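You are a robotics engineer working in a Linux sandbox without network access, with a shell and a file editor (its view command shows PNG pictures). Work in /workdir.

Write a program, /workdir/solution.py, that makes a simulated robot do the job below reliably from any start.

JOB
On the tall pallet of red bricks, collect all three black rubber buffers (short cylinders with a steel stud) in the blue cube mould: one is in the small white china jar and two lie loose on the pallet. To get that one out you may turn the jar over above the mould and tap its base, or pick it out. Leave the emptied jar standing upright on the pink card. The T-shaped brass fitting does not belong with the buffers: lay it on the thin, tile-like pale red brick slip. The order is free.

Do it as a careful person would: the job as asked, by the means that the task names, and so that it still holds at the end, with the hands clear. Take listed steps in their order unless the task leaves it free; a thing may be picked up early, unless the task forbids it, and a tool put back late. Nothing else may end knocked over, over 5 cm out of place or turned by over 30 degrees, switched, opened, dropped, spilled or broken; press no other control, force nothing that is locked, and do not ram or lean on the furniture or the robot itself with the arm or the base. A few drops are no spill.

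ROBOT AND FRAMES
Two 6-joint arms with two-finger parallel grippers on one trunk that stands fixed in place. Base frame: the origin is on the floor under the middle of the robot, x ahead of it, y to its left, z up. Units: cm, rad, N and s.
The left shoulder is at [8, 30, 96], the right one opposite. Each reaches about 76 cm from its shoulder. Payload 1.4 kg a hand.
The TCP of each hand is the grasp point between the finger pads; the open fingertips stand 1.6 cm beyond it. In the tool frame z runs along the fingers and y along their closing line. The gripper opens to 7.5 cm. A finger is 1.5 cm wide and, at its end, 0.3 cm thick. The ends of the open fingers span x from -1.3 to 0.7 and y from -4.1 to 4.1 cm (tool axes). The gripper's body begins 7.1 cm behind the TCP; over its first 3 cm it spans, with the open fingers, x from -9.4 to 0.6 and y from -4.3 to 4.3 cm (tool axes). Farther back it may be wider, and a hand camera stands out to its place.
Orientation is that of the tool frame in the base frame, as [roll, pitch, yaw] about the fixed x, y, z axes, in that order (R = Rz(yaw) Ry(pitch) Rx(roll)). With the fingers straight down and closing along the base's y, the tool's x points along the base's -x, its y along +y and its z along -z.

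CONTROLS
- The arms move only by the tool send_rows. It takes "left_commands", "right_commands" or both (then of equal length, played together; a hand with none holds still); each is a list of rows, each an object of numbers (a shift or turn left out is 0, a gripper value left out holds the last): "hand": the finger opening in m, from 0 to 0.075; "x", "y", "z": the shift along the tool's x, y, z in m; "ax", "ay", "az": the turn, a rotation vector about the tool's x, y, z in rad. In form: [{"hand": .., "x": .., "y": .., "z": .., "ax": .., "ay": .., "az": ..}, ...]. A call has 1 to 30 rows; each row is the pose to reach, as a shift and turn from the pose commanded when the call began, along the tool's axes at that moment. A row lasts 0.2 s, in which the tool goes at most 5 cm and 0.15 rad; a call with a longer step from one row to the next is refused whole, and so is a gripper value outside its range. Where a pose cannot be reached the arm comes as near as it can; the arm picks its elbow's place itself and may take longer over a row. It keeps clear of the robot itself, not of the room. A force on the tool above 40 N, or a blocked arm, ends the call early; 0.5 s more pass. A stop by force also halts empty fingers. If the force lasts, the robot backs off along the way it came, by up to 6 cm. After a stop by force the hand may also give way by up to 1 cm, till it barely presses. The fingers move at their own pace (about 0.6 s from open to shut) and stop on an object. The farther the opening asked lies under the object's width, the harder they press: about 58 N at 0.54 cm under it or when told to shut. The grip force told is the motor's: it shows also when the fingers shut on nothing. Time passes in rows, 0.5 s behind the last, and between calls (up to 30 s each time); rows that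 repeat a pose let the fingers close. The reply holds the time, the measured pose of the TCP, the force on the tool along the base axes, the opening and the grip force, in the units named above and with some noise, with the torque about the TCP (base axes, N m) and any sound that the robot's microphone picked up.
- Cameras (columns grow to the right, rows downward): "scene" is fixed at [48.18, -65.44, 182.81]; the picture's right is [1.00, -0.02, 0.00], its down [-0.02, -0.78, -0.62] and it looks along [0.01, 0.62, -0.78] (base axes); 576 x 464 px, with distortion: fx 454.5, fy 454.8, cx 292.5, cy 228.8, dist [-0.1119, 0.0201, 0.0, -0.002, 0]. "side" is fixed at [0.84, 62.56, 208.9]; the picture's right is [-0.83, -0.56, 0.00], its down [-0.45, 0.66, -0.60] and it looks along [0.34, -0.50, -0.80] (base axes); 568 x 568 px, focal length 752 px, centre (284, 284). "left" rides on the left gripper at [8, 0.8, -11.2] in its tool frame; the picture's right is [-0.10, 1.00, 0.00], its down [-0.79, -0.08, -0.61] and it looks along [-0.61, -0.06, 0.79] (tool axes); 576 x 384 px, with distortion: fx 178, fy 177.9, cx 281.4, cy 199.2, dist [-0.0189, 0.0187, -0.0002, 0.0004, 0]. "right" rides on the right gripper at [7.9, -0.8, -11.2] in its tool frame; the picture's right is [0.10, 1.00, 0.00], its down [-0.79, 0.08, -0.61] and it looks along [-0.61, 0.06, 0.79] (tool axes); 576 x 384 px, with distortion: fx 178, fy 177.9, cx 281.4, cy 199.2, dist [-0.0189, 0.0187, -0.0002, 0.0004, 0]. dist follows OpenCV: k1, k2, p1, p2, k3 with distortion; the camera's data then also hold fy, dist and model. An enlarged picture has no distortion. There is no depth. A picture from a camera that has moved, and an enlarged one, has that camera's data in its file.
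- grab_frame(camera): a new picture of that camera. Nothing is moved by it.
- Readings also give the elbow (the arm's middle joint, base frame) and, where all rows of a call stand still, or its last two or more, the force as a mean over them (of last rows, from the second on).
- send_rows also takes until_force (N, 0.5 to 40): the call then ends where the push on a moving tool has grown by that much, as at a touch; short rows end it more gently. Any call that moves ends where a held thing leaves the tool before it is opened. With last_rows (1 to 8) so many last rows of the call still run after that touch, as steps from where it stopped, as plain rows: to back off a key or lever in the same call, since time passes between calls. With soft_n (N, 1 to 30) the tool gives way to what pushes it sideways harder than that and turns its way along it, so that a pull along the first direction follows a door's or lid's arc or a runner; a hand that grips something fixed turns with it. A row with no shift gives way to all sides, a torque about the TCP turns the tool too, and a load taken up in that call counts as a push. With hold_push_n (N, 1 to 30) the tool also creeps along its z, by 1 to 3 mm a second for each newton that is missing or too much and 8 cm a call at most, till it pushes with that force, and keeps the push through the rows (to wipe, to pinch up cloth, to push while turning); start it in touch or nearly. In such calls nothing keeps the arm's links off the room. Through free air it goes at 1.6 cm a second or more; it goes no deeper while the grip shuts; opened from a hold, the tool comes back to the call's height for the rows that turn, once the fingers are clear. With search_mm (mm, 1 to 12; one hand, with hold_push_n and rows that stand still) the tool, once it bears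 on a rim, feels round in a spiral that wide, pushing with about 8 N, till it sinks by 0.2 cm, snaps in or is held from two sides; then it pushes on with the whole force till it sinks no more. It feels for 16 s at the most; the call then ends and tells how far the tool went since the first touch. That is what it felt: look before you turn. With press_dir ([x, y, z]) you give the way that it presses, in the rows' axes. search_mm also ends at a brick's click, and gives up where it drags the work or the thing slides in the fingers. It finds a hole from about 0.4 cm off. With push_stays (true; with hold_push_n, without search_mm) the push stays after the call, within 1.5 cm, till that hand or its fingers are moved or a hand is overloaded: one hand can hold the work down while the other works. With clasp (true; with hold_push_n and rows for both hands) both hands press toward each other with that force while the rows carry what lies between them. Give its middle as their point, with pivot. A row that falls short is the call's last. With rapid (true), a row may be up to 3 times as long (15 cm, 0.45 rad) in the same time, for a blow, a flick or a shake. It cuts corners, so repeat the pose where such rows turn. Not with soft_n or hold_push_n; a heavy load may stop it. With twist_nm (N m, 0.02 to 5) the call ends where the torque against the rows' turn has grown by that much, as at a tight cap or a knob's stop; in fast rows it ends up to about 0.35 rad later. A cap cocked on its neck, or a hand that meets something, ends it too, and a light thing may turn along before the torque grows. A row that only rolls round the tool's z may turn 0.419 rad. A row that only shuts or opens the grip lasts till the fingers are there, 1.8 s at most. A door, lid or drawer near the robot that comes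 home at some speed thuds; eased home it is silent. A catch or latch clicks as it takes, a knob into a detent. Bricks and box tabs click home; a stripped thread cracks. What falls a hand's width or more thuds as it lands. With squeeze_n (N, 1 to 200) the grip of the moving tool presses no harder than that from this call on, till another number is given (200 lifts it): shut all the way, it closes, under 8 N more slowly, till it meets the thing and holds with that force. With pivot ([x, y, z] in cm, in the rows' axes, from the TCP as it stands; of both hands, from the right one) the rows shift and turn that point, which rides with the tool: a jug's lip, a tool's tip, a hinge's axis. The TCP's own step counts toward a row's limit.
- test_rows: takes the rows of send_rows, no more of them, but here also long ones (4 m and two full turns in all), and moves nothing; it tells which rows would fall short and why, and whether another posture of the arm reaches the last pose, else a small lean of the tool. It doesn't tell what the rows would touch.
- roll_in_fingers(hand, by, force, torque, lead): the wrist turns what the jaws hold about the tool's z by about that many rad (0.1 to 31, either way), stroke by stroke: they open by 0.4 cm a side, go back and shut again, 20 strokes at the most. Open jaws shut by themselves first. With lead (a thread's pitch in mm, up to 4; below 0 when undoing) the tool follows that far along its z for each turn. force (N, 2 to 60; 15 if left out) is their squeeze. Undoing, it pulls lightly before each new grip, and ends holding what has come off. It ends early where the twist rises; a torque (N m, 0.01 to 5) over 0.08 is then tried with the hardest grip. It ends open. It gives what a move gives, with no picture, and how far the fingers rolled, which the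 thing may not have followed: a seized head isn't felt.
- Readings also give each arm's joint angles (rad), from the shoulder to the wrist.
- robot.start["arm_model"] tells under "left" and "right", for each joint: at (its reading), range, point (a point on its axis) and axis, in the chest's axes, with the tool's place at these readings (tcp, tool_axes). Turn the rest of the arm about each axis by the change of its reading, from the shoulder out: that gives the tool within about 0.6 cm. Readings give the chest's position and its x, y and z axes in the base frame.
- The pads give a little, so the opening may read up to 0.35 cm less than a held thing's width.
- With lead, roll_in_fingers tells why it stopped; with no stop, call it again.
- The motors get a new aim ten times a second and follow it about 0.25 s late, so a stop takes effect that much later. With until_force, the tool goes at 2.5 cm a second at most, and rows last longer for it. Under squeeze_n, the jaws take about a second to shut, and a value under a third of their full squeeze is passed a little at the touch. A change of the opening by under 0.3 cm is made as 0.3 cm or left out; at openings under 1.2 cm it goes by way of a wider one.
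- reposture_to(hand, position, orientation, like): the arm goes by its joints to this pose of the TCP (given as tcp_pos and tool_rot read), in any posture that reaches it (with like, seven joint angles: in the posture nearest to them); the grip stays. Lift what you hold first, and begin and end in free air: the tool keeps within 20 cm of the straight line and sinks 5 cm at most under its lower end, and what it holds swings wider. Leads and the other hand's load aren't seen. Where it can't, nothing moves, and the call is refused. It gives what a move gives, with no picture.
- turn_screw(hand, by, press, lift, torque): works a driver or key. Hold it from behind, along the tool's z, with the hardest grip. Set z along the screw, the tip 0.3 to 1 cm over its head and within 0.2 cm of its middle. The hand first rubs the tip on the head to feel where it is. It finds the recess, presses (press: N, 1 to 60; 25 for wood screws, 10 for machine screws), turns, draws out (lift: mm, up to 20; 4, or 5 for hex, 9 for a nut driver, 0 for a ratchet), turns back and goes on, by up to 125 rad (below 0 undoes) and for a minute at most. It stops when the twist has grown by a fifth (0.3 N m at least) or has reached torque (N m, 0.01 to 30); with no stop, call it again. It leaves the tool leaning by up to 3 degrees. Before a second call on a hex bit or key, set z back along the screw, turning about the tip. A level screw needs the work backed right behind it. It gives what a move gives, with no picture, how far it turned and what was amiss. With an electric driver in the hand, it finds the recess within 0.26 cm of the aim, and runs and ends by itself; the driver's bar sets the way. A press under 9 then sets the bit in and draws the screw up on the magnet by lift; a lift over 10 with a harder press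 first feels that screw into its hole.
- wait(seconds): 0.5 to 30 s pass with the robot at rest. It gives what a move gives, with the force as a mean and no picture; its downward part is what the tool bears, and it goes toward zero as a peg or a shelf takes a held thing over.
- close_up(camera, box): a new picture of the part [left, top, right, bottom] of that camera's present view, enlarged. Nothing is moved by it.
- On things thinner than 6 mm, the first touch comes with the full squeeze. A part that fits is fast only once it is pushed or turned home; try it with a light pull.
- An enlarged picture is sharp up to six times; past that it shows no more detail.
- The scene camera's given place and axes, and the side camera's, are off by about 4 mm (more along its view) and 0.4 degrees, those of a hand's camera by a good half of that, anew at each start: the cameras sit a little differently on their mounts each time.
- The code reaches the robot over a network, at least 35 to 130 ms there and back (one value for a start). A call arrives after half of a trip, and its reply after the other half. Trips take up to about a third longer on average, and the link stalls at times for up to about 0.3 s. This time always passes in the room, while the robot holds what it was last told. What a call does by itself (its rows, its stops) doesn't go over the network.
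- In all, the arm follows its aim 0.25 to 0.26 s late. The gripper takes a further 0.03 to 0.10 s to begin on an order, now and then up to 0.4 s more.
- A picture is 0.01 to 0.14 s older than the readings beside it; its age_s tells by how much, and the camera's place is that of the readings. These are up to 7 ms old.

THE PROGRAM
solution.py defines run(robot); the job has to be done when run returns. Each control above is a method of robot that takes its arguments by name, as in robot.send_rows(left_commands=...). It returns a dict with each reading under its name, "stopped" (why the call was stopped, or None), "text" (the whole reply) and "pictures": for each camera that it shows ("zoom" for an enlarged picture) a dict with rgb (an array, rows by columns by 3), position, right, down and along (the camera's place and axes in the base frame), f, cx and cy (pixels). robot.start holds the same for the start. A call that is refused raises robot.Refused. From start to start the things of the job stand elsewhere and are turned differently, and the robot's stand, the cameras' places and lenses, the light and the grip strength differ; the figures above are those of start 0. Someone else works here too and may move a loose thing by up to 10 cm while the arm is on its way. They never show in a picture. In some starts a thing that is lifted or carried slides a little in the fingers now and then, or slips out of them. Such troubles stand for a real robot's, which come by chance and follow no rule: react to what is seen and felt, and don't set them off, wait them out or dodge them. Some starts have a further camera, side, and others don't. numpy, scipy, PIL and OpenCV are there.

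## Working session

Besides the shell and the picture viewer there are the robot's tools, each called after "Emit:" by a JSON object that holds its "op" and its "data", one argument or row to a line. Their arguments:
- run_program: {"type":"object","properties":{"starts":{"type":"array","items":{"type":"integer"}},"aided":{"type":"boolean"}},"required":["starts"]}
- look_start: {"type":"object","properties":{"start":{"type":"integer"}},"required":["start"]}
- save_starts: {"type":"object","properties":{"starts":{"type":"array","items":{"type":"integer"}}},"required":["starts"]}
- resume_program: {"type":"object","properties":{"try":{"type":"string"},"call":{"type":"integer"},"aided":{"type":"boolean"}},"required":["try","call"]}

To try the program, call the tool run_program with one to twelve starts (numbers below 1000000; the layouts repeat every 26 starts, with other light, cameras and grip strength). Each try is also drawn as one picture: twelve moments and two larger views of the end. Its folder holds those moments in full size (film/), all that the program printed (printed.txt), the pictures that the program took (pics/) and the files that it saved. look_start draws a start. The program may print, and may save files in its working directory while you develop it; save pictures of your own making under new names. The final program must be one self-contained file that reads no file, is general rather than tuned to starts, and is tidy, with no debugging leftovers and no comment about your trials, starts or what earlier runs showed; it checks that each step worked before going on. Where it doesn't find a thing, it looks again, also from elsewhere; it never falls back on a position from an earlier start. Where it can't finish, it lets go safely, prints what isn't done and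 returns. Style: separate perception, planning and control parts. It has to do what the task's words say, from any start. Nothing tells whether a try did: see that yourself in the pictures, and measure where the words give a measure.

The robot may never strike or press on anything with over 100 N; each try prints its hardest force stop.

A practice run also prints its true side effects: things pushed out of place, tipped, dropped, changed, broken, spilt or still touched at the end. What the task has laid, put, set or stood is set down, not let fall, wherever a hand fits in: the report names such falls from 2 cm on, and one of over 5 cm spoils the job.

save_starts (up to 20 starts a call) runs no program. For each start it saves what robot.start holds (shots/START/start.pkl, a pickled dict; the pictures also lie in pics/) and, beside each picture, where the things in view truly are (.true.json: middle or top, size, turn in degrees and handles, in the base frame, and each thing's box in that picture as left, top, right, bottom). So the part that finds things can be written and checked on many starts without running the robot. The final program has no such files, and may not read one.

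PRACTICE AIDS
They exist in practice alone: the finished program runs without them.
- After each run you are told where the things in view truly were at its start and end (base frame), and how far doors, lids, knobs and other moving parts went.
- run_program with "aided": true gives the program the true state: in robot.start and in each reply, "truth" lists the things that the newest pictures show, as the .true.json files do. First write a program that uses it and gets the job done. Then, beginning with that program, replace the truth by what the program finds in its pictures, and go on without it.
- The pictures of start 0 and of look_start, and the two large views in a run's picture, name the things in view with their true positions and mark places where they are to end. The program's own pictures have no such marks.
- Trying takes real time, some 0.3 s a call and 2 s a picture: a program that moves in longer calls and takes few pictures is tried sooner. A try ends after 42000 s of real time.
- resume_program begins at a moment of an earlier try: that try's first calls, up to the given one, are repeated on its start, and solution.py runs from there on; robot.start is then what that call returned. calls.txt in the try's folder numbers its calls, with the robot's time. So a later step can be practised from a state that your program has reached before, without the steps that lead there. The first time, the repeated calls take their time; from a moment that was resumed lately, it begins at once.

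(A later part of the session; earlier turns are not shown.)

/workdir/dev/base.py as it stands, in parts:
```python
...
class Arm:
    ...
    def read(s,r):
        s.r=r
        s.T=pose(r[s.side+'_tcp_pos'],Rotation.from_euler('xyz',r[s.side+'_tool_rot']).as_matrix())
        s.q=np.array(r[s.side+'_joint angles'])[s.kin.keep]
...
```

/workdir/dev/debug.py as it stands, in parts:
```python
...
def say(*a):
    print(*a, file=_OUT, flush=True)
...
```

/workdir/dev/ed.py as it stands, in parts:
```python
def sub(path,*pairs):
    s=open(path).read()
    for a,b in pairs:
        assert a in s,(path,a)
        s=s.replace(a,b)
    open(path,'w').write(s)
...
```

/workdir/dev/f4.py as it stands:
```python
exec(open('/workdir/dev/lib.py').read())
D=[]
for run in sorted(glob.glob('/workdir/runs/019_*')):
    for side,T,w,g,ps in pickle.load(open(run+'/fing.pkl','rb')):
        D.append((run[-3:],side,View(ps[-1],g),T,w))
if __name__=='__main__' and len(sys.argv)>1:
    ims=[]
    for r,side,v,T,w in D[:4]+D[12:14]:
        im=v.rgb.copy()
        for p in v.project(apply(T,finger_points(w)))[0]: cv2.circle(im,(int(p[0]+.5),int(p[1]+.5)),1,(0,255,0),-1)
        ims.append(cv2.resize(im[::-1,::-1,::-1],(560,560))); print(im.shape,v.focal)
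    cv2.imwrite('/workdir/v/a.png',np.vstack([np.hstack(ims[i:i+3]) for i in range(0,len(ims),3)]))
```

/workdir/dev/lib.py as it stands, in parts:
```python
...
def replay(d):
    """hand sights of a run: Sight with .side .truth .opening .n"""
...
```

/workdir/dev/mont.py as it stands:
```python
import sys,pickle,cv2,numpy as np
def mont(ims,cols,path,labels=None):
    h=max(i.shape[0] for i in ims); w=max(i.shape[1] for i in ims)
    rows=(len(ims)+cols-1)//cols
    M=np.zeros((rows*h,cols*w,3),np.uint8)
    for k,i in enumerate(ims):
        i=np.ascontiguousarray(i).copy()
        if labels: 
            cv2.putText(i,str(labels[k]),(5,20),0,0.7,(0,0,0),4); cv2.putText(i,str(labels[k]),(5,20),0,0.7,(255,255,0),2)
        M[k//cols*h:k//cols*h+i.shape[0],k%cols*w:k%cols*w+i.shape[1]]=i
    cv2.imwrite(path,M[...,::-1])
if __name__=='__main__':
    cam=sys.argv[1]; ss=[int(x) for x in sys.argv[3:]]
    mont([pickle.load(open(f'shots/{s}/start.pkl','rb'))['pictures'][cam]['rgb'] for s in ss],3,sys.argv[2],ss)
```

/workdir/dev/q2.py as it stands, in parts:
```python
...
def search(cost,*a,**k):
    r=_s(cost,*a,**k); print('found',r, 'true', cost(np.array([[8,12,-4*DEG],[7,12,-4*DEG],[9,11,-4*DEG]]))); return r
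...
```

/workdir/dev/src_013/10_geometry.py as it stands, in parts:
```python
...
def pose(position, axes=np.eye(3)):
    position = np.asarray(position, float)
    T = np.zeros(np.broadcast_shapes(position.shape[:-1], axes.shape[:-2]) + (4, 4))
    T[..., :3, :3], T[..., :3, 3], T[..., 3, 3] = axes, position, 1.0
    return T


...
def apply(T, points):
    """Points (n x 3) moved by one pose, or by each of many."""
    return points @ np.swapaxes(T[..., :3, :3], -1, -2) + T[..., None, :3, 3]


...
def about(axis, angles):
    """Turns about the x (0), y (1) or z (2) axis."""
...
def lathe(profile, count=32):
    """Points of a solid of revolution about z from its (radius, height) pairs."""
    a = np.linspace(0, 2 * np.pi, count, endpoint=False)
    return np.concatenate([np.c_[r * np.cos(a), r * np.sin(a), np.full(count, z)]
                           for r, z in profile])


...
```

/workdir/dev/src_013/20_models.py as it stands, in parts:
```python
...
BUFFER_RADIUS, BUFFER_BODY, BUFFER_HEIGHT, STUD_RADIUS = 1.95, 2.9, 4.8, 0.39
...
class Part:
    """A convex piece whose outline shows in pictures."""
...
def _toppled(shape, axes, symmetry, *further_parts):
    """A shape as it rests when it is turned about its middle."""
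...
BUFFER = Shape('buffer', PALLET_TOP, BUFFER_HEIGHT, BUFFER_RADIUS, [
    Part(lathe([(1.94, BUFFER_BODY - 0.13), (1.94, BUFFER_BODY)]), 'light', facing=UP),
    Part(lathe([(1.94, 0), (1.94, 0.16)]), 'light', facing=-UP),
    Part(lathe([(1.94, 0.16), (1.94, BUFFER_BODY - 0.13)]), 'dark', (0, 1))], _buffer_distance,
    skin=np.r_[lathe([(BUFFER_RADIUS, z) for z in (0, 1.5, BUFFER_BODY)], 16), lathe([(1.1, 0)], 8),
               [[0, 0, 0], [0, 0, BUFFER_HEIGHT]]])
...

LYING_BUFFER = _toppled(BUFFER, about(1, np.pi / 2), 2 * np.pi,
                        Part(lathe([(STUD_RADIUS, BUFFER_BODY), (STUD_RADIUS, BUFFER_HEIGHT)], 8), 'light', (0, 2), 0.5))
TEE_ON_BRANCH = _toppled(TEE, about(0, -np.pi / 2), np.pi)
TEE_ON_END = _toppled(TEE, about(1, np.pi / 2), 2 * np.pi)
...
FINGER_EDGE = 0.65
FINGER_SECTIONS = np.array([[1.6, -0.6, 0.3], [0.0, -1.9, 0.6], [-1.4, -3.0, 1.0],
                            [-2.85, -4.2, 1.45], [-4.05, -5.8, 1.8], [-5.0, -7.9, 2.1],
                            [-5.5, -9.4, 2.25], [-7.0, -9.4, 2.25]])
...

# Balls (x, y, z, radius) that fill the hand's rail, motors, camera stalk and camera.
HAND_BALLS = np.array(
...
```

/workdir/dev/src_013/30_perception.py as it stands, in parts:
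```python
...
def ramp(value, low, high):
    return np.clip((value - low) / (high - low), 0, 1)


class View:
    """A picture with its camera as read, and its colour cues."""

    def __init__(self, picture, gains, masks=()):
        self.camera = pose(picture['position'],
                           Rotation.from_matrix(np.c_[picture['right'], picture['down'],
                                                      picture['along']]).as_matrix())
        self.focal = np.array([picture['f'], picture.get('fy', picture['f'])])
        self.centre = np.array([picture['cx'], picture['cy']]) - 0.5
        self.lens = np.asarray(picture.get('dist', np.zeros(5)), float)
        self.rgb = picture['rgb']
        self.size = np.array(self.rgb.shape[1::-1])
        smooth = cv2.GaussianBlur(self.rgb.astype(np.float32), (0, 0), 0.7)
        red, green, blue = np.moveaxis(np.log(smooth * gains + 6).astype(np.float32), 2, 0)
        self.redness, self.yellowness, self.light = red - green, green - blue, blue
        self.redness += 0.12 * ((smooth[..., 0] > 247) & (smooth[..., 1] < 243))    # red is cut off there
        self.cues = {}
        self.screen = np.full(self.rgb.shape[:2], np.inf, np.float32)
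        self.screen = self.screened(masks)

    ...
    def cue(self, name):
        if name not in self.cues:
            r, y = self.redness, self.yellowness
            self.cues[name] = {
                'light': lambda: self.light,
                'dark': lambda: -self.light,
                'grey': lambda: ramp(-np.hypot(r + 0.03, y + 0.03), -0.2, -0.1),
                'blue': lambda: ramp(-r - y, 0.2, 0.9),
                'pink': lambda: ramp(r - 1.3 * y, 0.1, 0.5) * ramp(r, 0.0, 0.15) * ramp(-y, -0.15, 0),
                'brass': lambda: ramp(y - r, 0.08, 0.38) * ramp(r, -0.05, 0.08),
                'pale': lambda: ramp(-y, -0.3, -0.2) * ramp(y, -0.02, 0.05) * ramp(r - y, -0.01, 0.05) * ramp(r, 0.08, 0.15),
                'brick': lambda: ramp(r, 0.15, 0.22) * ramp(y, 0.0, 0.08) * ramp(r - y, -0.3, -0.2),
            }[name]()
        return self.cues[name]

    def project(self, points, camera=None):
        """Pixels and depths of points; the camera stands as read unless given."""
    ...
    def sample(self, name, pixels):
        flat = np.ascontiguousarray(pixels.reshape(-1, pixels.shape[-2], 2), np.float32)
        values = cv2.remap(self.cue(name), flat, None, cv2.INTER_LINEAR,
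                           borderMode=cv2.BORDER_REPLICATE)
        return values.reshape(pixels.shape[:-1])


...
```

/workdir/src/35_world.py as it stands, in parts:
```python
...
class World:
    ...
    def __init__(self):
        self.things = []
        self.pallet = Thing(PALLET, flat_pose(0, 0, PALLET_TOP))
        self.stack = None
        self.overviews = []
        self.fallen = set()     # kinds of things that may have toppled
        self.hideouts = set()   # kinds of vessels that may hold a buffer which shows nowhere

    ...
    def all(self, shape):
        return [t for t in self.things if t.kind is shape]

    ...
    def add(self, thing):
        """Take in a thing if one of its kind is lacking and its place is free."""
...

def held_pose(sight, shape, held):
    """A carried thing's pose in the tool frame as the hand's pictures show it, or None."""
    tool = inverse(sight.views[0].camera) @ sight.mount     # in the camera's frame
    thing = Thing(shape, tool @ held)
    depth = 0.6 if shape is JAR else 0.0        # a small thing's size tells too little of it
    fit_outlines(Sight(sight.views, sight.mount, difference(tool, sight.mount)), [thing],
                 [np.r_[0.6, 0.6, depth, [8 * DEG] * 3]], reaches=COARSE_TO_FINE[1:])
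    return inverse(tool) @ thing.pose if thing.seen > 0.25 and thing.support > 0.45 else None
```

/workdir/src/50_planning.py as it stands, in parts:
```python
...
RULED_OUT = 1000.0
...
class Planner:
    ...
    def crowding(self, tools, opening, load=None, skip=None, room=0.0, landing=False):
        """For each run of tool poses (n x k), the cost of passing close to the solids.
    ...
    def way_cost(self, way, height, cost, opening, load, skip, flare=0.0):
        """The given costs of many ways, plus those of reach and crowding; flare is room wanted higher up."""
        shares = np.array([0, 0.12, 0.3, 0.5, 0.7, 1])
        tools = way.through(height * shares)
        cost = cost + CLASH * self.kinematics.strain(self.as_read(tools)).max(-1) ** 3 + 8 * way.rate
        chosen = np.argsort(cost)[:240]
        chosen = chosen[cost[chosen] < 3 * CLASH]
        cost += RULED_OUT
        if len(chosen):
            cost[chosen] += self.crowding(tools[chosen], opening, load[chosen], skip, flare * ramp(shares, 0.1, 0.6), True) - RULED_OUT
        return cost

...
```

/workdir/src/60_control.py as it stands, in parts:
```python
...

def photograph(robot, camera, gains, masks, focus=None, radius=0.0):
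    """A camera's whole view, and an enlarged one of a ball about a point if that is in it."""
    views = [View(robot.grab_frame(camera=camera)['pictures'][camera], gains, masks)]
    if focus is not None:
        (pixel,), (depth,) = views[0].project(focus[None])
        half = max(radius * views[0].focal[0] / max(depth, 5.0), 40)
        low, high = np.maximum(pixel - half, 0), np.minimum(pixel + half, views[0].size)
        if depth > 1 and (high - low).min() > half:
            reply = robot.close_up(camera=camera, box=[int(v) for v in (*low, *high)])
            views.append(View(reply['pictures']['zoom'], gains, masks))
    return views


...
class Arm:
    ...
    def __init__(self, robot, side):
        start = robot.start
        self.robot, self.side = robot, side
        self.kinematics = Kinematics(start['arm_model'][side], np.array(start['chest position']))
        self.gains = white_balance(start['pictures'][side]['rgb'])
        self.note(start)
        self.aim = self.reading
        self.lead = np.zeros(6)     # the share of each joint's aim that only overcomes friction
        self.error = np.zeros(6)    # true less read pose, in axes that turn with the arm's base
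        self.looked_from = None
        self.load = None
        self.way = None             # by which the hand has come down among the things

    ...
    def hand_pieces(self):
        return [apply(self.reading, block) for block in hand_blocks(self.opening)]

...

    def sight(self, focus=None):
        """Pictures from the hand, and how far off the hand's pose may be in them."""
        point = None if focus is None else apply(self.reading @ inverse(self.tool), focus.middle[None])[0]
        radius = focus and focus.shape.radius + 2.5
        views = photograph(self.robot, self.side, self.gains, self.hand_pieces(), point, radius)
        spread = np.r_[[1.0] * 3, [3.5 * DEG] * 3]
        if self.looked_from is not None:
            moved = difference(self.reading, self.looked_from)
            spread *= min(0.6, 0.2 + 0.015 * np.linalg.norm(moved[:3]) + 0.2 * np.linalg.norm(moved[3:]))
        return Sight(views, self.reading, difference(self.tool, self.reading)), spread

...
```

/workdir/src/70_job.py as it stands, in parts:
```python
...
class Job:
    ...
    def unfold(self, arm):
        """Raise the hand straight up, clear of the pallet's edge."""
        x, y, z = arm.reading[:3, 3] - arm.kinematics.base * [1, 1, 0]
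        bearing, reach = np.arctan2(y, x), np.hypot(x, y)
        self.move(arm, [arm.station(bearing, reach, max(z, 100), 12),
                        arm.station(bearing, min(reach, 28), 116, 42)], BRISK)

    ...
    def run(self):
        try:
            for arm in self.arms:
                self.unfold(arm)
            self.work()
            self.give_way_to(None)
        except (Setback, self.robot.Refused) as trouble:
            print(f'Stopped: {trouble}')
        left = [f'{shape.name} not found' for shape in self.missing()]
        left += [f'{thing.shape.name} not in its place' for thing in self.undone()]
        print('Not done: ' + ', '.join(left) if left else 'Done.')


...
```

View /workdir/v/a.png

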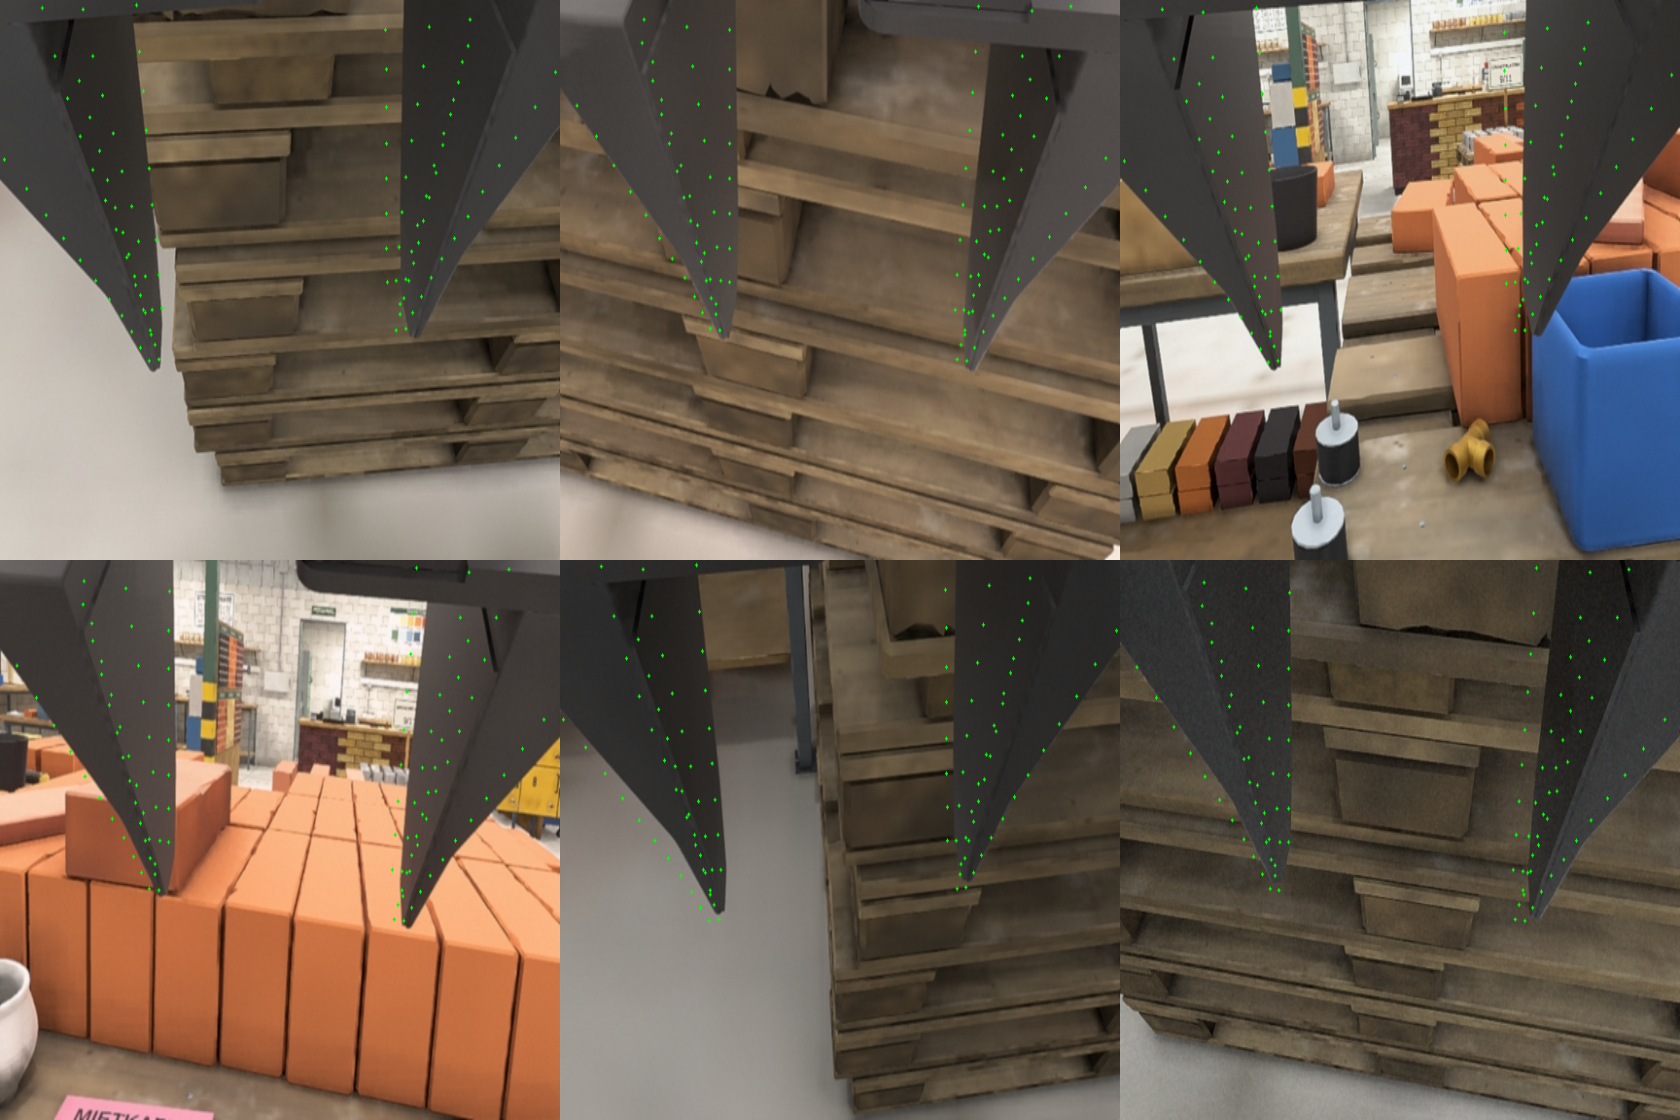

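```bash
cd /workdir && cat > dev/f5.py <<'EOF'
exec(open('/workdir/dev/f4.py').read())
for d in D:
    v=d[2]; v.cues['finger']=v.cue('grey')*ramp(-v.light,-5.0,-4.5)
    s=cv2.GaussianBlur(v.rgb.astype(np.float32),(0,0),1.0); v.lin=s
Z=np.arange(1.5,-3.1,-0.3)
E,TH=(np.interp(-Z,-FINGER_SECTIONS[:,0],FINGER_SECTIONS[:,k]) for k in (1,2)); IN=0*Z
E=np.interp(-Z,[-1.6,-1.2,0,2.85,4.05],[-0.2,-0.9,-1.9,-4.2,-5.8]); N=(Z>-1.6).sum()
def outline(w):
    pts=np.r_[np.c_[E,w/2+IN,Z][:N],np.c_[0*Z+FINGER_EDGE,w/2+TH,Z]]; out=np.repeat([[0,-1,0],[0,1,0]],[N,len(Z)],0)
    return np.r_[pts,pts*[1,-1,1]],np.r_[out,-out]
def contrast(v,T,pts,out,sh,gaps=(0.05,0.15)):
    def smp(p): return cv2.remap(v.lin,v.project(apply(T,p))[0].astype(np.float32),None,cv2.INTER_LINEAR,borderMode=cv2.BORDER_REPLICATE)
    return -sum(np.linalg.norm(smp(pts+g*out-sh[:,None])-smp(pts-g*out-sh[:,None]),axis=-1)**.5 for g in gaps)/len(gaps)
def fit(v,T,w):
    pts,out=outline(w)
    return search(lambda sh: contrast(v,T,pts,out,sh).mean(1),[-1.2]*3,[1.2]*3,count=300,rounds=20)
R=np.array([[0,1,0],[-.79,0,-.61],[-.61,0,.79]])
for it in range(3):
    t=time.time(); F=[fit(*d[2:]) for d in D]; S=np.array([f[0] for f in F]); C=np.array([f[1] for f in F])
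    print('mean',S.mean(0)@R.T,'std',(S@R.T).std(0),'cost',C.mean(),C.max(),(time.time()-t)/len(D))
    ds=np.arange(-.3,.31,.01); acc=0
    for d,sh in zip(D,S):
        pts,out=outline(d[4]); acc=acc+np.array([contrast(d[2],d[3],pts+out*x,out,sh[None])[0] for x in ds])
    n=N+len(Z); print('  sides',ds[acc.argmin(0)][:n]-ds[acc.argmin(0)][n:])
    acc=acc[:,:n]+acc[:,n:]; best=ds[acc.argmin(0)]
    print(' in',best[:N]); TH=TH+best[N:]; print(' TH',TH)
print(Z)
for i in range(0,len(D),4):
    for k in (0,1): print(D[i+k][:2],S[i+k]@R.T,(S[i+k+2]-S[i+k])@R.T,C[[i+k,i+k+2]])
ims=[]
for (r,side,v,T,w),sh in list(zip(D,S))[2:16:4]:
    for sg in (1,-1):
        c=v.project(apply(T,np.array([[0,sg*4,0.3]])))[0][0].astype(int); x0,y0=c[0]-50,c[1]-60; K=3
        im=cv2.resize(v.rgb[y0:y0+130,x0:x0+100],None,fx=K,fy=K,interpolation=cv2.INTER_CUBIC)
        for p in v.project(apply(T,np.r_[outline(w)[0],[[.65,sg*(w/2+.1),1.6]]]-sh))[0]: cv2.circle(im,(int((p[0]-x0+.5)*K),int((p[1]-y0+.5)*K)),1,(0,255,0),-1)
        ims.append(im[::-1,::-1,::-1])
cv2.imwrite('/workdir/v/a.png',np.vstack([np.hstack(ims[i:i+4]) for i in range(0,len(ims),4)]))
EOF
python dev/f5.py
```

```text
mean [ 0.14 -0.12  0.18] std [0.15 0.28 0.38] cost -8.579820230603218 -5.1268696784973145 0.09099684655666351
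  sides [ 0.    0.    0.01  0.    0.    0.    0.    0.01  0.    0.01  0.01  0.01 -0.01  0.01  0.   -0.01 -0.01  0.    0.    0.01  0.01  0.01  0.01  0.   -0.01  0.01  0.  ]
 in [ 0.04  0.    0.    0.01  0.01  0.   -0.01 -0.02 -0.03 -0.04 -0.05]
 TH [0.32 0.38 0.43 0.49 0.53 0.59 0.65 0.69 0.76 0.86 0.99 1.12 1.25 1.37 1.49 1.62]
mean [ 0.14 -0.13  0.21] std [0.15 0.29 0.39] cost -9.153139010071754 -5.400146484375 0.09147965162992477
  sides [ 0.    0.    0.    0.01  0.    0.    0.    0.    0.    0.01  0.    0.01 -0.01  0.01  0.    0.    0.    0.    0.    0.    0.    0.    0.    0.   -0.01  0.    0.  ]
 in [ 0.05  0.01  0.01  0.02  0.02  0.01  0.   -0.01 -0.02 -0.04 -0.05]
 TH [0.32 0.38 0.42 0.48 0.53 0.59 0.64 0.69 0.76 0.86 0.99 1.12 1.25 1.37 1.49 1.62]
mean [ 0.14 -0.13  0.21] std [0.15 0.29 0.39] cost -9.156529352068901 -5.401489734649658 0.09013556689023972
  sides [ 0.    0.    0.    0.01  0.    0.    0.    0.    0.    0.01  0.01  0.01 -0.01  0.    0.    0.01  0.01  0.    0.    0.    0.    0.    0.    0.   -0.01  0.    0.  ]
 in [ 0.05  0.01  0.01  0.02  0.02  0.01  0.   -0.01 -0.02 -0.04 -0.05]
 TH [0.31 0.38 0.42 0.48 0.53 0.58 0.64 0.69 0.76 0.86 0.99 1.12 1.25 1.37 1.49 1.62]
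[ 1.5  1.2  0.9  0.6  0.3 -0.  -0.3 -0.6 -0.9 -1.2 -1.5 -1.8 -2.1 -2.4 -2.7 -3. ]
('100', 'left') [ 0.18 -0.03  0.95] [0.08 0.01 0.02] [ -8.56 -10.4 ]
('100', 'right') [0.29 0.02 0.16] [-0.04 -0.01 -0.05] [ -5.78 -11.67]
('102', 'left') [ 0.18  1.27 -0.39] [-0.04 -1.21  0.39] [ -5.43 -10.15]
('102', 'right') [ 0.17 -0.22  0.16] [0.03 0.01 0.08] [-8.3  -9.76]
('103', 'left') [ 0.19 -0.38  0.25] [ 0.04  0.03 -0.11] [ -8.06 -10.66]
('103', 'right') [ 0.05 -0.29  0.27] [0.09 0.01 0.03] [ -5.96 -10.8 ]
('107', 'left') [ 0.2  -0.24  0.18] [ 0.04 -0.03  0.08] [-7.38 -9.83]
('107', 'right') [ 0.31 -0.35  0.89] [ 0.01  0.06 -0.05] [ -5.4  -10.87]
('108', 'left') [-0.18 -0.18 -0.08] [ 0.08 -0.07  0.14] [ -9.65 -11.22]
('108', 'right') [-0.01 -0.22  0.38] [-0.    0.08 -0.03] [ -6.47 -11.89]
('111', 'left') [ 0.44 -0.16  0.03] [-0.04 -0.04  0.03] [-8.61 -9.9 ]
('111', 'right') [ 0.18 -0.38 -0.33] [ 0.01 -0.03  0.04] [ -5.66 -11.32]
('t20', 'left') [-0.07 -0.   -0.4 ] [ 0.06 -0.05  0.12] [-10.83 -10.78]
('t20', 'right') [-0.08  0.06  0.16] [-0.01  0.1  -0.15] [ -7.05 -12.92]
('t22', 'left') [ 0.09 -0.26  0.92] [ 0.    0.09 -0.11] [ -9.15 -10.84]
('t22', 'right') [ 0.07 -0.15  0.02] [ 0.04 -0.01 -0.01] [ -5.94 -11.81]
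```

View /workdir/v/a.png

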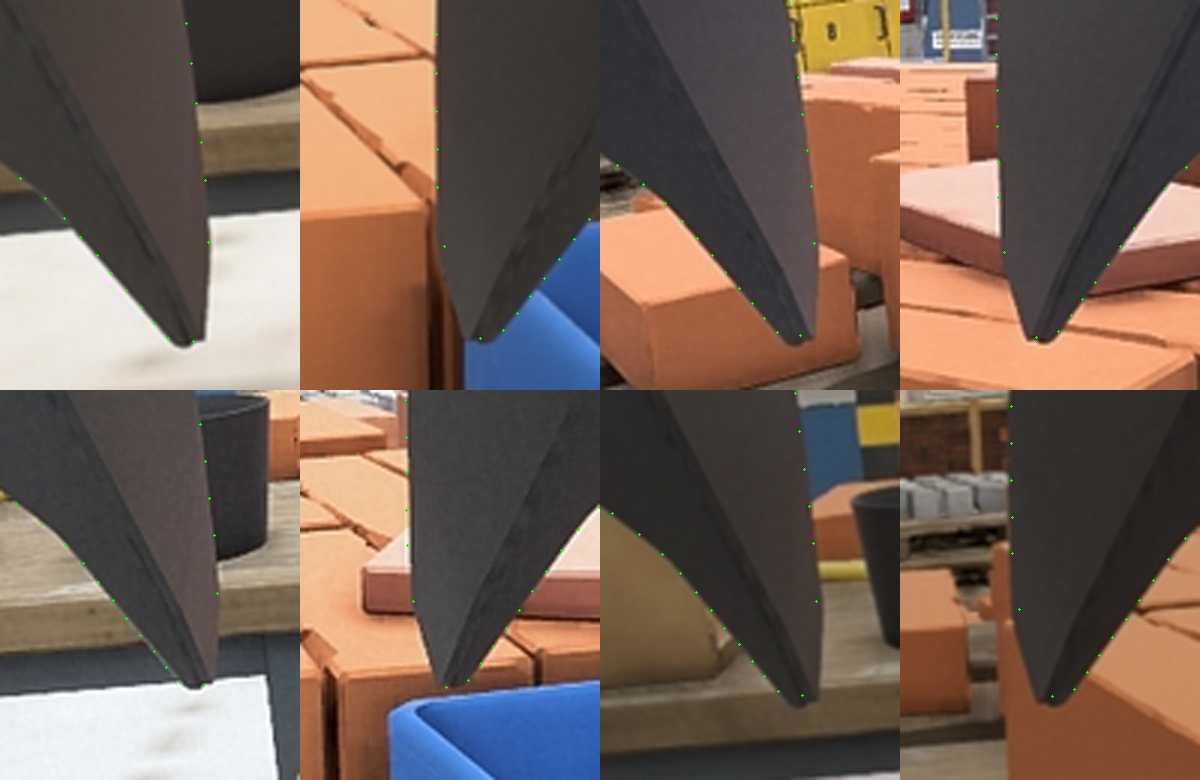

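```bash
cd /workdir && rm -rf dev/src_017 && cp -r src dev/src_017 && cat dev/ed.py && cat dev/debug.py && cat > /tmp/e1.py <<'EOF'
exec(open('/workdir/dev/ed.py').read())
sub('20_models.py','''LYING_BUFFER = _toppled(BUFFER, about(1, np.pi / 2), 2 * np.pi,
                        Part(lathe([(STUD_RADIUS, BUFFER_BODY), (STUD_RADIUS, BUFFER_HEIGHT)], 8), 'light', (0, 2), 0.5))
''','''STUD = Part(lathe([(STUD_RADIUS, BUFFER_BODY), (STUD_RADIUS, BUFFER_HEIGHT)], 8), 'light', (0, 2), 0.5)
LYING_BUFFER = _toppled(BUFFER, about(1, np.pi / 2), 2 * np.pi, STUD)
''')
sub('20_models.py','''# Balls (x, y, z, radius)''','''def finger_outline(opening):
    """Points of both fingers' outline as their hand's camera sees it (tool frame), and which way is out."""
    inner = [(-0.5, 0.03, 1.4), (-1.0, 0.06, 1.1), (-3.2, 0.1, -1.55)]
    outer = [(0.55, 0.39, 1.4), (0.55, 0.82, -1.0), (0.55, 1.7, -3.1)]
    edges = [np.r_[np.linspace(a, b, 6, endpoint=False), np.linspace(b, c, 8)] for a, b, c in (inner, outer)]
    points, outward = np.concatenate(edges) + [0, opening / 2, 0], np.repeat([[0, -1, 0], [0, 1, 0]], 14, 0)
    return np.r_[points, points * [1, -1, 1]], np.r_[outward, -outward]


# Balls (x, y, z, radius)''')
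sub('30_perception.py','''    def __init__(self, picture, gains, masks=()):
        self.camera = pose(picture['position'],
''','''    def __init__(self, picture, gains, masks=(), offset=0.0):
        self.camera = pose(np.add(picture['position'], offset),
''')
sub('30_perception.py','''                'pale': lambda: ramp(-y, -0.3, -0.2) * ramp(y, -0.02, 0.05) * ramp(r - y, -0.01, 0.05) * ramp(r, 0.08, 0.15),
''','''                'pale': lambda: (ramp(-y, -0.3, -0.2) * ramp(y, -0.02, 0.05) * ramp(r - y, -0.01, 0.05)
                                 * ramp(r, 0.08, 0.15)),
''')
sub('30_perception.py','''                'dark': lambda: -self.light,
''','''                'dark': lambda: -self.light,
                'bright': lambda: np.exp(self.light + np.maximum(r + y, 0)),
''')
sub('35_world.py','''def held_pose(''','''def mounting_error(view, tool, opening):
    """How far a hand's camera sits from its given place (tool frame), by the dark fingers' outline."""
    points, outward = finger_outline(opening)

    def cost(shifts):
        outside, inside = (sum(view.sample('bright', view.project(apply(tool, points + gap * outward
                                                                        - shifts[:, None]))[0]) for gap in gaps)
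                           for gaps in ((0.05, 0.15), (-0.05, -0.15)))
        return 0.3 * (shifts ** 2).sum(1) - np.sqrt(np.maximum(outside - inside, 0)).mean(1)

    return search(cost, [-1.3] * 3, [1.3] * 3, count=400, rounds=20)[0]


def held_pose(''')
sub('50_planning.py','''            cost[chosen] += self.crowding(tools[chosen], opening, load[chosen], skip, flare * ramp(shares, 0.1, 0.6), True) - RULED_OUT
''','''            room = flare * ramp(shares, 0.1, 0.6)
            cost[chosen] += self.crowding(tools[chosen], opening, load[chosen], skip, room, landing=True) - RULED_OUT
''')
sub('60_control.py','''def photograph(robot, camera, gains, masks, focus=None, radius=0.0):
    """A camera's whole view, and an enlarged one of a ball about a point if that is in it."""
    views = [View(robot.grab_frame(camera=camera)['pictures'][camera], gains, masks)]
''','''def photograph(robot, camera, gains, masks=(), offset=0.0, focus=None, radius=0.0):
    """A camera's whole view, and an enlarged one of a ball about a point if that is in it."""
    views = [View(robot.grab_frame(camera=camera)['pictures'][camera], gains, masks, offset)]
''')
sub('60_control.py',"""gains, masks))
    return views""","""gains, masks, offset))
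    return views""")
sub('60_control.py','''        self.looked_from = None
''','''        self.camera_offset = np.zeros(3)    # from its given place, in the tool frame
        self.looked_from = None
''')
sub('60_control.py','''    def sight(self, focus=None):
''','''    def calibrate_camera(self):
        """Measure where the camera sits on the hand; the fingers have to be open."""
        view = photograph(self.robot, self.side, self.gains, focus=self.reading[:3, 3], radius=5.5)[-1]
        self.camera_offset = mounting_error(view, self.reading, self.opening)
        say('camera offset', self.side, self.camera_offset)

    def sight(self, focus=None):
''')
sub('60_control.py','''        views = photograph(self.robot, self.side, self.gains, self.hand_pieces(), point, radius)
''','''        offset = self.reading[:3, :3] @ self.camera_offset
        views = photograph(self.robot, self.side, self.gains, self.hand_pieces(), offset, point, radius)
''')
sub('70_job.py','''                self.unfold(arm)
''','''                self.unfold(arm)
                arm.calibrate_camera()
''')
EOF
python /tmp/e1.py; cat > dev/f6.py <<'EOF'
exec(open('/workdir/dev/f4.py').read())
R=np.array([[0,1,0],[-.79,0,-.61],[-.61,0,.79]])
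t=time.time(); S=np.array([mounting_error(*d[2:]) for d in D]); print((time.time()-t)/len(D))
for i in range(0,len(D),4):
    for k in (0,1): print(D[i+k][:2],S[i+k+2]@R.T,(S[i+k]-S[i+k+2])@R.T)
print((S@R.T).reshape(-1,2,2,3)[:,1].reshape(-1,3).mean(0))
EOF
python dev/f6.py
```

```text
def sub(path,*pairs):
    s=open(path).read()
    for a,b in pairs:
        assert a in s,(path,a)
        s=s.replace(a,b)
    open(path,'w').write(s)
def cut(path,a,b,new):
    s=open(path).read(); i=s.index(a); j=s.index(b,i) if b else len(s)
    open(path,'w').write(s[:i]+new+s[j:])


# ---- development only ----
import pickle, time
np.set_printoptions(precision=2, suppress=True, linewidth=200)
_N = [0]; _LOG = []; _OUT = open('trace.txt', 'w'); _ROBOT = [None]
def _name(s): return s.name + ('' if s.usual is None else str(TOPPLED[s.usual].index(s) + 1))
def say(*a):
    print(*a, file=_OUT, flush=True)
def trace(tag, job, arm, sight, focus):
    _N[0] += 1
    ims = []
    for view in sight.views:
        im = view.rgb.copy(); m = np.isfinite(view.screen); im[m] = im[m] * 0.75 + np.array([0, 50, 0])
        cam = sight.camera(view)
        for t in job.world.things:
            for pts, n, cue in outline_samples(cam, t):
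                for p in view.project(apply(t.pose, pts), cam)[0]:
                    if abs(p).max() < 1e4: cv2.circle(im, (int(p[0] + .5), int(p[1] + .5)), 1, (255, 0, 0) if t.support > .66 else (255, 255, 0), -1)
        if job.world.stack and view is sight.views[0]:
            P = apply(job.world.stack.pose, np.r_[np.linspace([22, 0, 11.2], [0, 0, 11.2], 12), np.linspace([0, 0, 11.2], [0, -45, 11.2], 24), np.linspace([0, 0, 11.2], [0, 0, 0], 6)])
            px, d = view.project(P, cam)
            for p in px[d > 1]:
                if abs(p).max() < 1e4: cv2.circle(im, (int(p[0]), int(p[1])), 2, (0, 255, 255), -1)
        if arm:
            for p in view.project(apply(arm.reading, finger_points(arm.opening)[np.r_[:15, 70:85]]))[0]: cv2.circle(im, (int(p[0] + .5), int(p[1] + .5)), 1, (0, 255, 0), -1)
            im = im[::-1, ::-1]
        ims.append(cv2.resize(im, None, fx=384 / im.shape[0], fy=384 / im.shape[0], interpolation=cv2.INTER_AREA))
    cv2.imwrite('t%03d_%s.jpg' % (_N[0], tag), np.hstack(ims)[..., ::-1])
    say('#%d' % _N[0], tag, arm and arm.side[0], arm and 'tcp %s err %s' % (arm.tool[:3, 3].round(1), (arm.error / [1, 1, 1, DEG, DEG, DEG]).round(1)),
        ' '.join('%s%s:%.1f/%.2f' % ('*' if t is focus else '', _name(t.shape)[:3] + _name(t.shape)[len(t.shape.name):], t.seen, t.support) for t in job.world.things if t.seen > 0), focus.place if focus else '')
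_send = Arm.send
def _send2(self, aims, opening=None, **o):
    ok = _send(self, aims, opening, **o)
    r = _ROBOT[0].last
    extra = [l for l in r['text'].split('\n') if not l.startswith(('clock', 'left_', 'right_', 'chest', 'left joints', 'right joints', 'truth'))]
    say('   send %d t=%.1f rows %d' % (_ROBOT[0].n, r['clock'], len(aims)), self.side[0], 'aim-read', difference(aims[-1], self.reading) / [1, 1, 1, DEG, DEG, DEG], 'F', r[self.side + '_force'], 'w', self.opening, r[self.side + '_finger_force'], '' if ok else 'NOT ARRIVED', r['stopped'] or '', ' | '.join(extra)[:300])
    return ok
Arm.send = _send2
_follow = Arm.follow
def _follow2(self, tools, *a, **k):
    ok = _follow(self, tools, *a, **k)
    say('      miss', difference(self.tool, tools[-1]) / [1, 1, 1, DEG, DEG, DEG])
    return ok
Arm.follow = _follow2
class _Spy:
    def __init__(s, robot): s.robot = robot; s.n = 0; s.start = robot.start; s.Refused = robot.Refused
    def __getattr__(s, name):
        def call(**k):
            r = getattr(s.robot, name)(**k); s.n += 1; s.last = r
            _LOG.append((name, k, r))
            return r
        return call
_run = run
def run(robot):
    _ROBOT[0] = _Spy(robot); _LOG.append(('start', {}, robot.start))
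    try: _run(_ROBOT[0])
    finally:
        for i in range(0, len(_LOG), 70): pickle.dump(_LOG[i:i + 70], open('log%02d.pkl' % (i // 70), 'wb'))
_observe = World.observe
def _observe2(self, sight, spread, focus=None):
    _LOG.append(('state', {}, dict(n=_N[0] + 1, things=[(_name(t.shape), t.pose, t.spread, t is focus) for t in self.things], stack=self.stack and self.stack.pose,
                 error=sight.error, spread=spread, mount=sight.mount, screens=[cv2.imencode('.png', np.minimum(v.screen, 250).astype(np.uint8))[1] for v in sight.views])))
    return _observe(self, sight, spread, focus)
World.observe = _observe2Traceback (most recent call last):
  File "/tmp/e1.py", line 2, in <module>
    sub('20_models.py','''LYING_BUFFER = _toppled(BUFFER, about(1, np.pi / 2), 2 * np.pi,
    ~~~^^^^^^^^^^^^^^^^^^^^^^^^^^^^^^^^^^^^^^^^^^^^^^^^^^^^^^^^^^^^^^^^^^^^^^^^^^^^^^^^^^
                            Part(lathe([(STUD_RADIUS, BUFFER_BODY), (STUD_RADIUS, BUFFER_HEIGHT)], 8), 'light', (0, 2), 0.5))
                            ^^^^^^^^^^^^^^^^^^^^^^^^^^^^^^^^^^^^^^^^^^^^^^^^^^^^^^^^^^^^^^^^^^^^^^^^^^^^^^^^^^^^^^^^^^^^^^^^^
    ''','''STUD = Part(lathe([(STUD_RADIUS, BUFFER_BODY), (STUD_RADIUS, BUFFER_HEIGHT)], 8), 'light', (0, 2), 0.5)
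    ^^^^^^^^^^^^^^^^^^^^^^^^^^^^^^^^^^^^^^^^^^^^^^^^^^^^^^^^^^^^^^^^^^^^^^^^^^^^^^^^^^^^^^^^^^^^^^^^^^^^^^^^^^^^^^
    LYING_BUFFER = _toppled(BUFFER, about(1, np.pi / 2), 2 * np.pi, STUD)
    ^^^^^^^^^^^^^^^^^^^^^^^^^^^^^^^^^^^^^^^^^^^^^^^^^^^^^^^^^^^^^^^^^^^^^
    ''')
    ^^^^
  File "<string>", line 2, in sub
FileNotFoundError: [Errno 2] No such file or directory: '20_models.py'
Traceback (most recent call last):
  File "/workdir/dev/f6.py", line 3, in <module>
    t=time.time(); S=np.array([mounting_error(*d[2:]) for d in D]); print((time.time()-t)/len(D))
                               ^^^^^^^^^^^^^^
NameError: name 'mounting_error' is not defined
```

```bash
cd /workdir && cat >> dev/ed.py <<'EOF'
def rep(name,a,b): sub('/workdir/src/'+name,(a,b))
EOF
sed -i 's/^sub(/rep(/' /tmp/e1.py && python /tmp/e1.py && python dev/f6.py
```

```text
0.1088167056441307
('100', 'left') [0.28 0.18 0.62] [-0.08 -0.01 -0.02]
('100', 'right') [ 0.22  0.22 -0.26] [ 0.05 -0.03  0.12]
('102', 'left') [ 0.15  0.22 -0.26] [0.05 0.89 0.17]
('102', 'right') [ 0.19 -0.06 -0.02] [-0.03 -0.04  0.01]
('103', 'left') [ 0.25 -0.22 -0.08] [-0.04  0.    0.04]
('103', 'right') [ 0.12 -0.14  0.05] [-0.09 -0.02  0.  ]
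('107', 'left') [ 0.26 -0.02 -0.19] [-0.04 -0.03  0.03]
('107', 'right') [ 0.3  -0.07  0.44] [-0.01 -0.06  0.05]
('108', 'left') [-0.08 -0.04 -0.34] [-0.09  0.03 -0.03]
('108', 'right') [-0.03  0.02  0.06] [ 0.   -0.04 -0.03]
('111', 'left') [ 0.4  -0.09 -0.1 ] [ 0.06  0.09 -0.13]
('111', 'right') [ 0.17 -0.21 -0.66] [ 0.01 -0.04  0.07]
('t20', 'left') [ 0.    0.16 -0.66] [-0.06 -0.   -0.01]
('t20', 'right') [-0.1   0.34 -0.29] [-0.01 -0.1   0.09]
('t22', 'left') [ 0.1  -0.05  0.62] [ 0.01 -0.04  0.02]
('t22', 'right') [ 0.1   0.02 -0.32] [-0.04 -0.    0.01]
[ 0.15  0.01 -0.09]
```

```bash
cd /workdir && cat > dev/f7.py <<'EOF'
exec(open('/workdir/dev/lib.py').read())
R=np.array([[0,1,0],[-.79,0,-.61],[-.61,0,.79]])
for st in (100,107,111,108):
    cal={side:mounting_error(View(ps[-1],g),T,w) for side,T,w,g,ps in pickle.load(open(f'/workdir/runs/019_start{st}/fing.pkl','rb'))[2:]}
    out={}
    for s in replay(f'/workdir/runs/017_start{st}'):
        if len(s.views)>1 and 2.2<s.opening:
            v=s.views[1]; pts,o=finger_outline(s.opening); ds=np.arange(-.4,.41,.01); sh=cal[s.side]+ds[:,None]*[0,1,0]
            px=v.project(apply(s.mount,pts))[0]; ok=np.all((px>10)&(px<v.size-10),1)
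            if ok.sum()<30: continue
            a,b=(sum(v.sample('bright',v.project(apply(s.mount,pts+g*o-sh[:,None]))[0]) for g in gs) for gs in ((.05,.15),(-.05,-.15)))
            m=np.sqrt(np.maximum(a-b,0))*ok
            out.setdefault(s.side,[]).append('%.1f:%.2f/%.2f'%(s.opening,ds[m[:,:28].sum(1).argmax()],ds[m[:,28:].sum(1).argmax()]))
    for k in out: print(st,k,cal[k],' '.join(out[k][:14]))
EOF
python dev/f7.py
```

```text
100 right [-0.01  0.22 -0.34] 3.0:0.05/0.00 3.0:0.03/0.01 3.0:0.06/0.01
100 left [-0.52  0.28  0.39] 2.4:-0.04/-0.11 5.8:-0.04/-0.04 5.8:-0.05/-0.10 3.3:-0.07/-0.12 3.3:-0.07/-0.12
107 right [-0.22  0.3   0.39] 2.4:-0.39/0.13 3.0:0.15/-0.07 3.0:-0.01/-0.13 7.0:-0.04/-0.05 4.6:-0.27/0.17 4.6:0.03/-0.08
107 left [ 0.14  0.26 -0.14] 2.4:0.05/-0.07 2.4:0.00/-0.06
111 right [ 0.57  0.17 -0.39] 2.4:0.08/-0.10 3.0:0.02/-0.01 3.0:0.04/-0.01
111 left [ 0.13  0.4  -0.02] 2.4:0.10/0.07 5.8:0.10/0.05 5.8:0.12/0.05 3.3:0.00/0.11 3.3:0.08/0.07 3.3:0.04/0.01 3.3:0.04/0.03
108 right [-0.05 -0.03  0.04] 2.4:-0.32/0.25 3.0:0.06/-0.05 3.0:0.06/-0.05
108 left [ 0.24 -0.08 -0.24] 2.4:-0.01/-0.06 2.4:0.01/-0.04 5.8:-0.02/-0.02 5.8:-0.03/0.08 3.3:-0.16/0.01 3.3:-0.02/-0.06
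```

```bash
cd /workdir && for f in runs/01[0-7]_*/trace.txt; do grep -B4 "SETBACK.*something is in the way" $f | cut -c1-210 | sed "s|^|$(echo $f | cut -d/ -f2) |"; done | head -50
```

```text
010_start5 #18 look l tcp [ 49.1  20.2 102.9] err [ 0.1  0.3 -0.4  0.5  1.7  0.8] mou:0.9/1.00 sli:0.2/1.00 thi:0.1/1.00 car:0.7/0.85 *tee:1.0/0.93 jar:0.2/0.69 [49.65 20.27 94.5 ]
010_start5 refined 9.0 6.6 [ 6.42 50.91  0.01]
010_start5    send 66 t=230.8 rows 11 l aim-read [-0.49  0.41  2.05  0.1   1.35 -0.25] F [0.0, 0.1, 3.2] w 5.97 0.1   
010_start5       miss [ 0.62 -0.01 -1.72  0.2  -1.43 -0.02]
010_start5 SETBACK pick something is in the way
010_start5 --
010_start5 #22 look l tcp [ 49.3  20.4 103.3] err [ 0.   0.5 -0.5  0.4  1.5  0.9] mou:0.9/0.96 sli:0.2/0.64 car:0.7/0.88 *tee:1.0/0.87 jar:0.2/0.73 [49.55 20.52 94.5 ]
010_start5 refined 3.9 2.7 [ 2.65 50.28  1.1 ]
010_start5    send 97 t=380.5 rows 11 l aim-read [-0.2   0.4   2.73  0.26  0.37  0.21] F [-0.8, 1.0, 2.0] w 5.98 0.0   
010_start5       miss [ 0.25 -0.12 -1.81 -0.16 -1.16 -0.07]
010_start5 SETBACK pick something is in the way
010_start5 --
010_start5 #23 look l tcp [ 49.3  20.8 103.1] err [ 0.   0.6 -0.4  0.4  1.6  1. ] mou:0.9/1.00 sli:0.2/0.87 thi:0.1/1.00 car:0.7/0.90 *tee:1.0/0.91 jar:0.2/0.79 [49.57 20.46 94.5 ]
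010_start5 refined 3.8 2.7 [ 0.19 49.75  0.  ]
010_start5    send 106 t=429.7 rows 11 l aim-read [-0.32  0.32  2.61  0.1   0.18 -0.03] F [-0.6, 0.9, 1.7] w 5.98 0.1   
010_start5       miss [ 0.34 -0.21 -1.91 -0.18 -0.62 -0.26]
010_start5 SETBACK pick something is in the way
015_start22 #11 look l tcp [ 56.5  19.1 105.1] err [ 1.3  0.1 -1.6  1.7  5.  -1.5] *tee:1.0/0.99 buf:1.0/0.75 mou:0.2/1.00 sli:0.3/0.84 thi:0.2/1.00 [58.39 18.29 94.5 ]
015_start22 refined 55.8 53.4 [-5.15 50.75  0.22]
015_start22    send 29 t=124.9 rows 10 l aim-read [-2.04  0.24 -5.23  2.98  9.43 -1.  ] F [-0.9, 1.6, 6.3] w 4.44 0.0   
015_start22       miss [ 2.1  -0.35  4.74 -3.57 -8.74  0.69]
015_start22 SETBACK pick something is in the way
017_start100       miss [-0.24 -0.08 -0.26 -0.41  0.72  0.29]
017_start100 #13 look r tcp [ 51.9  -8.2 103. ] err [ 0.3  0.1  0.  -0.4  1.3  0.5] mou:0.9/0.77 sli:0.1/1.00 buf:0.7/0.67 *jar:0.9/0.96 car:0.3/1.00 [51.58 -4.53 94.5 ]
017_start100    send 39 t=123.2 rows 5 r aim-read [ 0.17  0.14 -2.04 -0.72  2.16  0.18] F [-9.0, -3.9, -0.8] w 3.01 0.1   
017_start100       miss [-0.03 -0.03  1.83  0.6  -2.03 -0.16]
017_start100 SETBACK pick something is in the way
017_start102 #15 look r tcp [ 72.9 -23.7 105.2] err [-0.5  0.4  0.7 -1.  -0.9  0.3] thi:0.4/0.90 *car:0.6/0.97 [ 74.46 -19.68  94.5 ]
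017_start102 release cost 0.3 [  0.17   0.12 -11.56   1.66   0.53   0.     0.1    0.78]
017_start102    send 48 t=122.7 rows 4 r aim-read [-0.08  0.18 -2.39 -0.73  1.58 -0.31] F [-3.4, -0.3, -1.9] w 0.59 31.9   
017_start102       miss [ 0.31  0.05  1.88 -0.02 -2.05 -0.11]
017_start102 SETBACK place something is in the way
```

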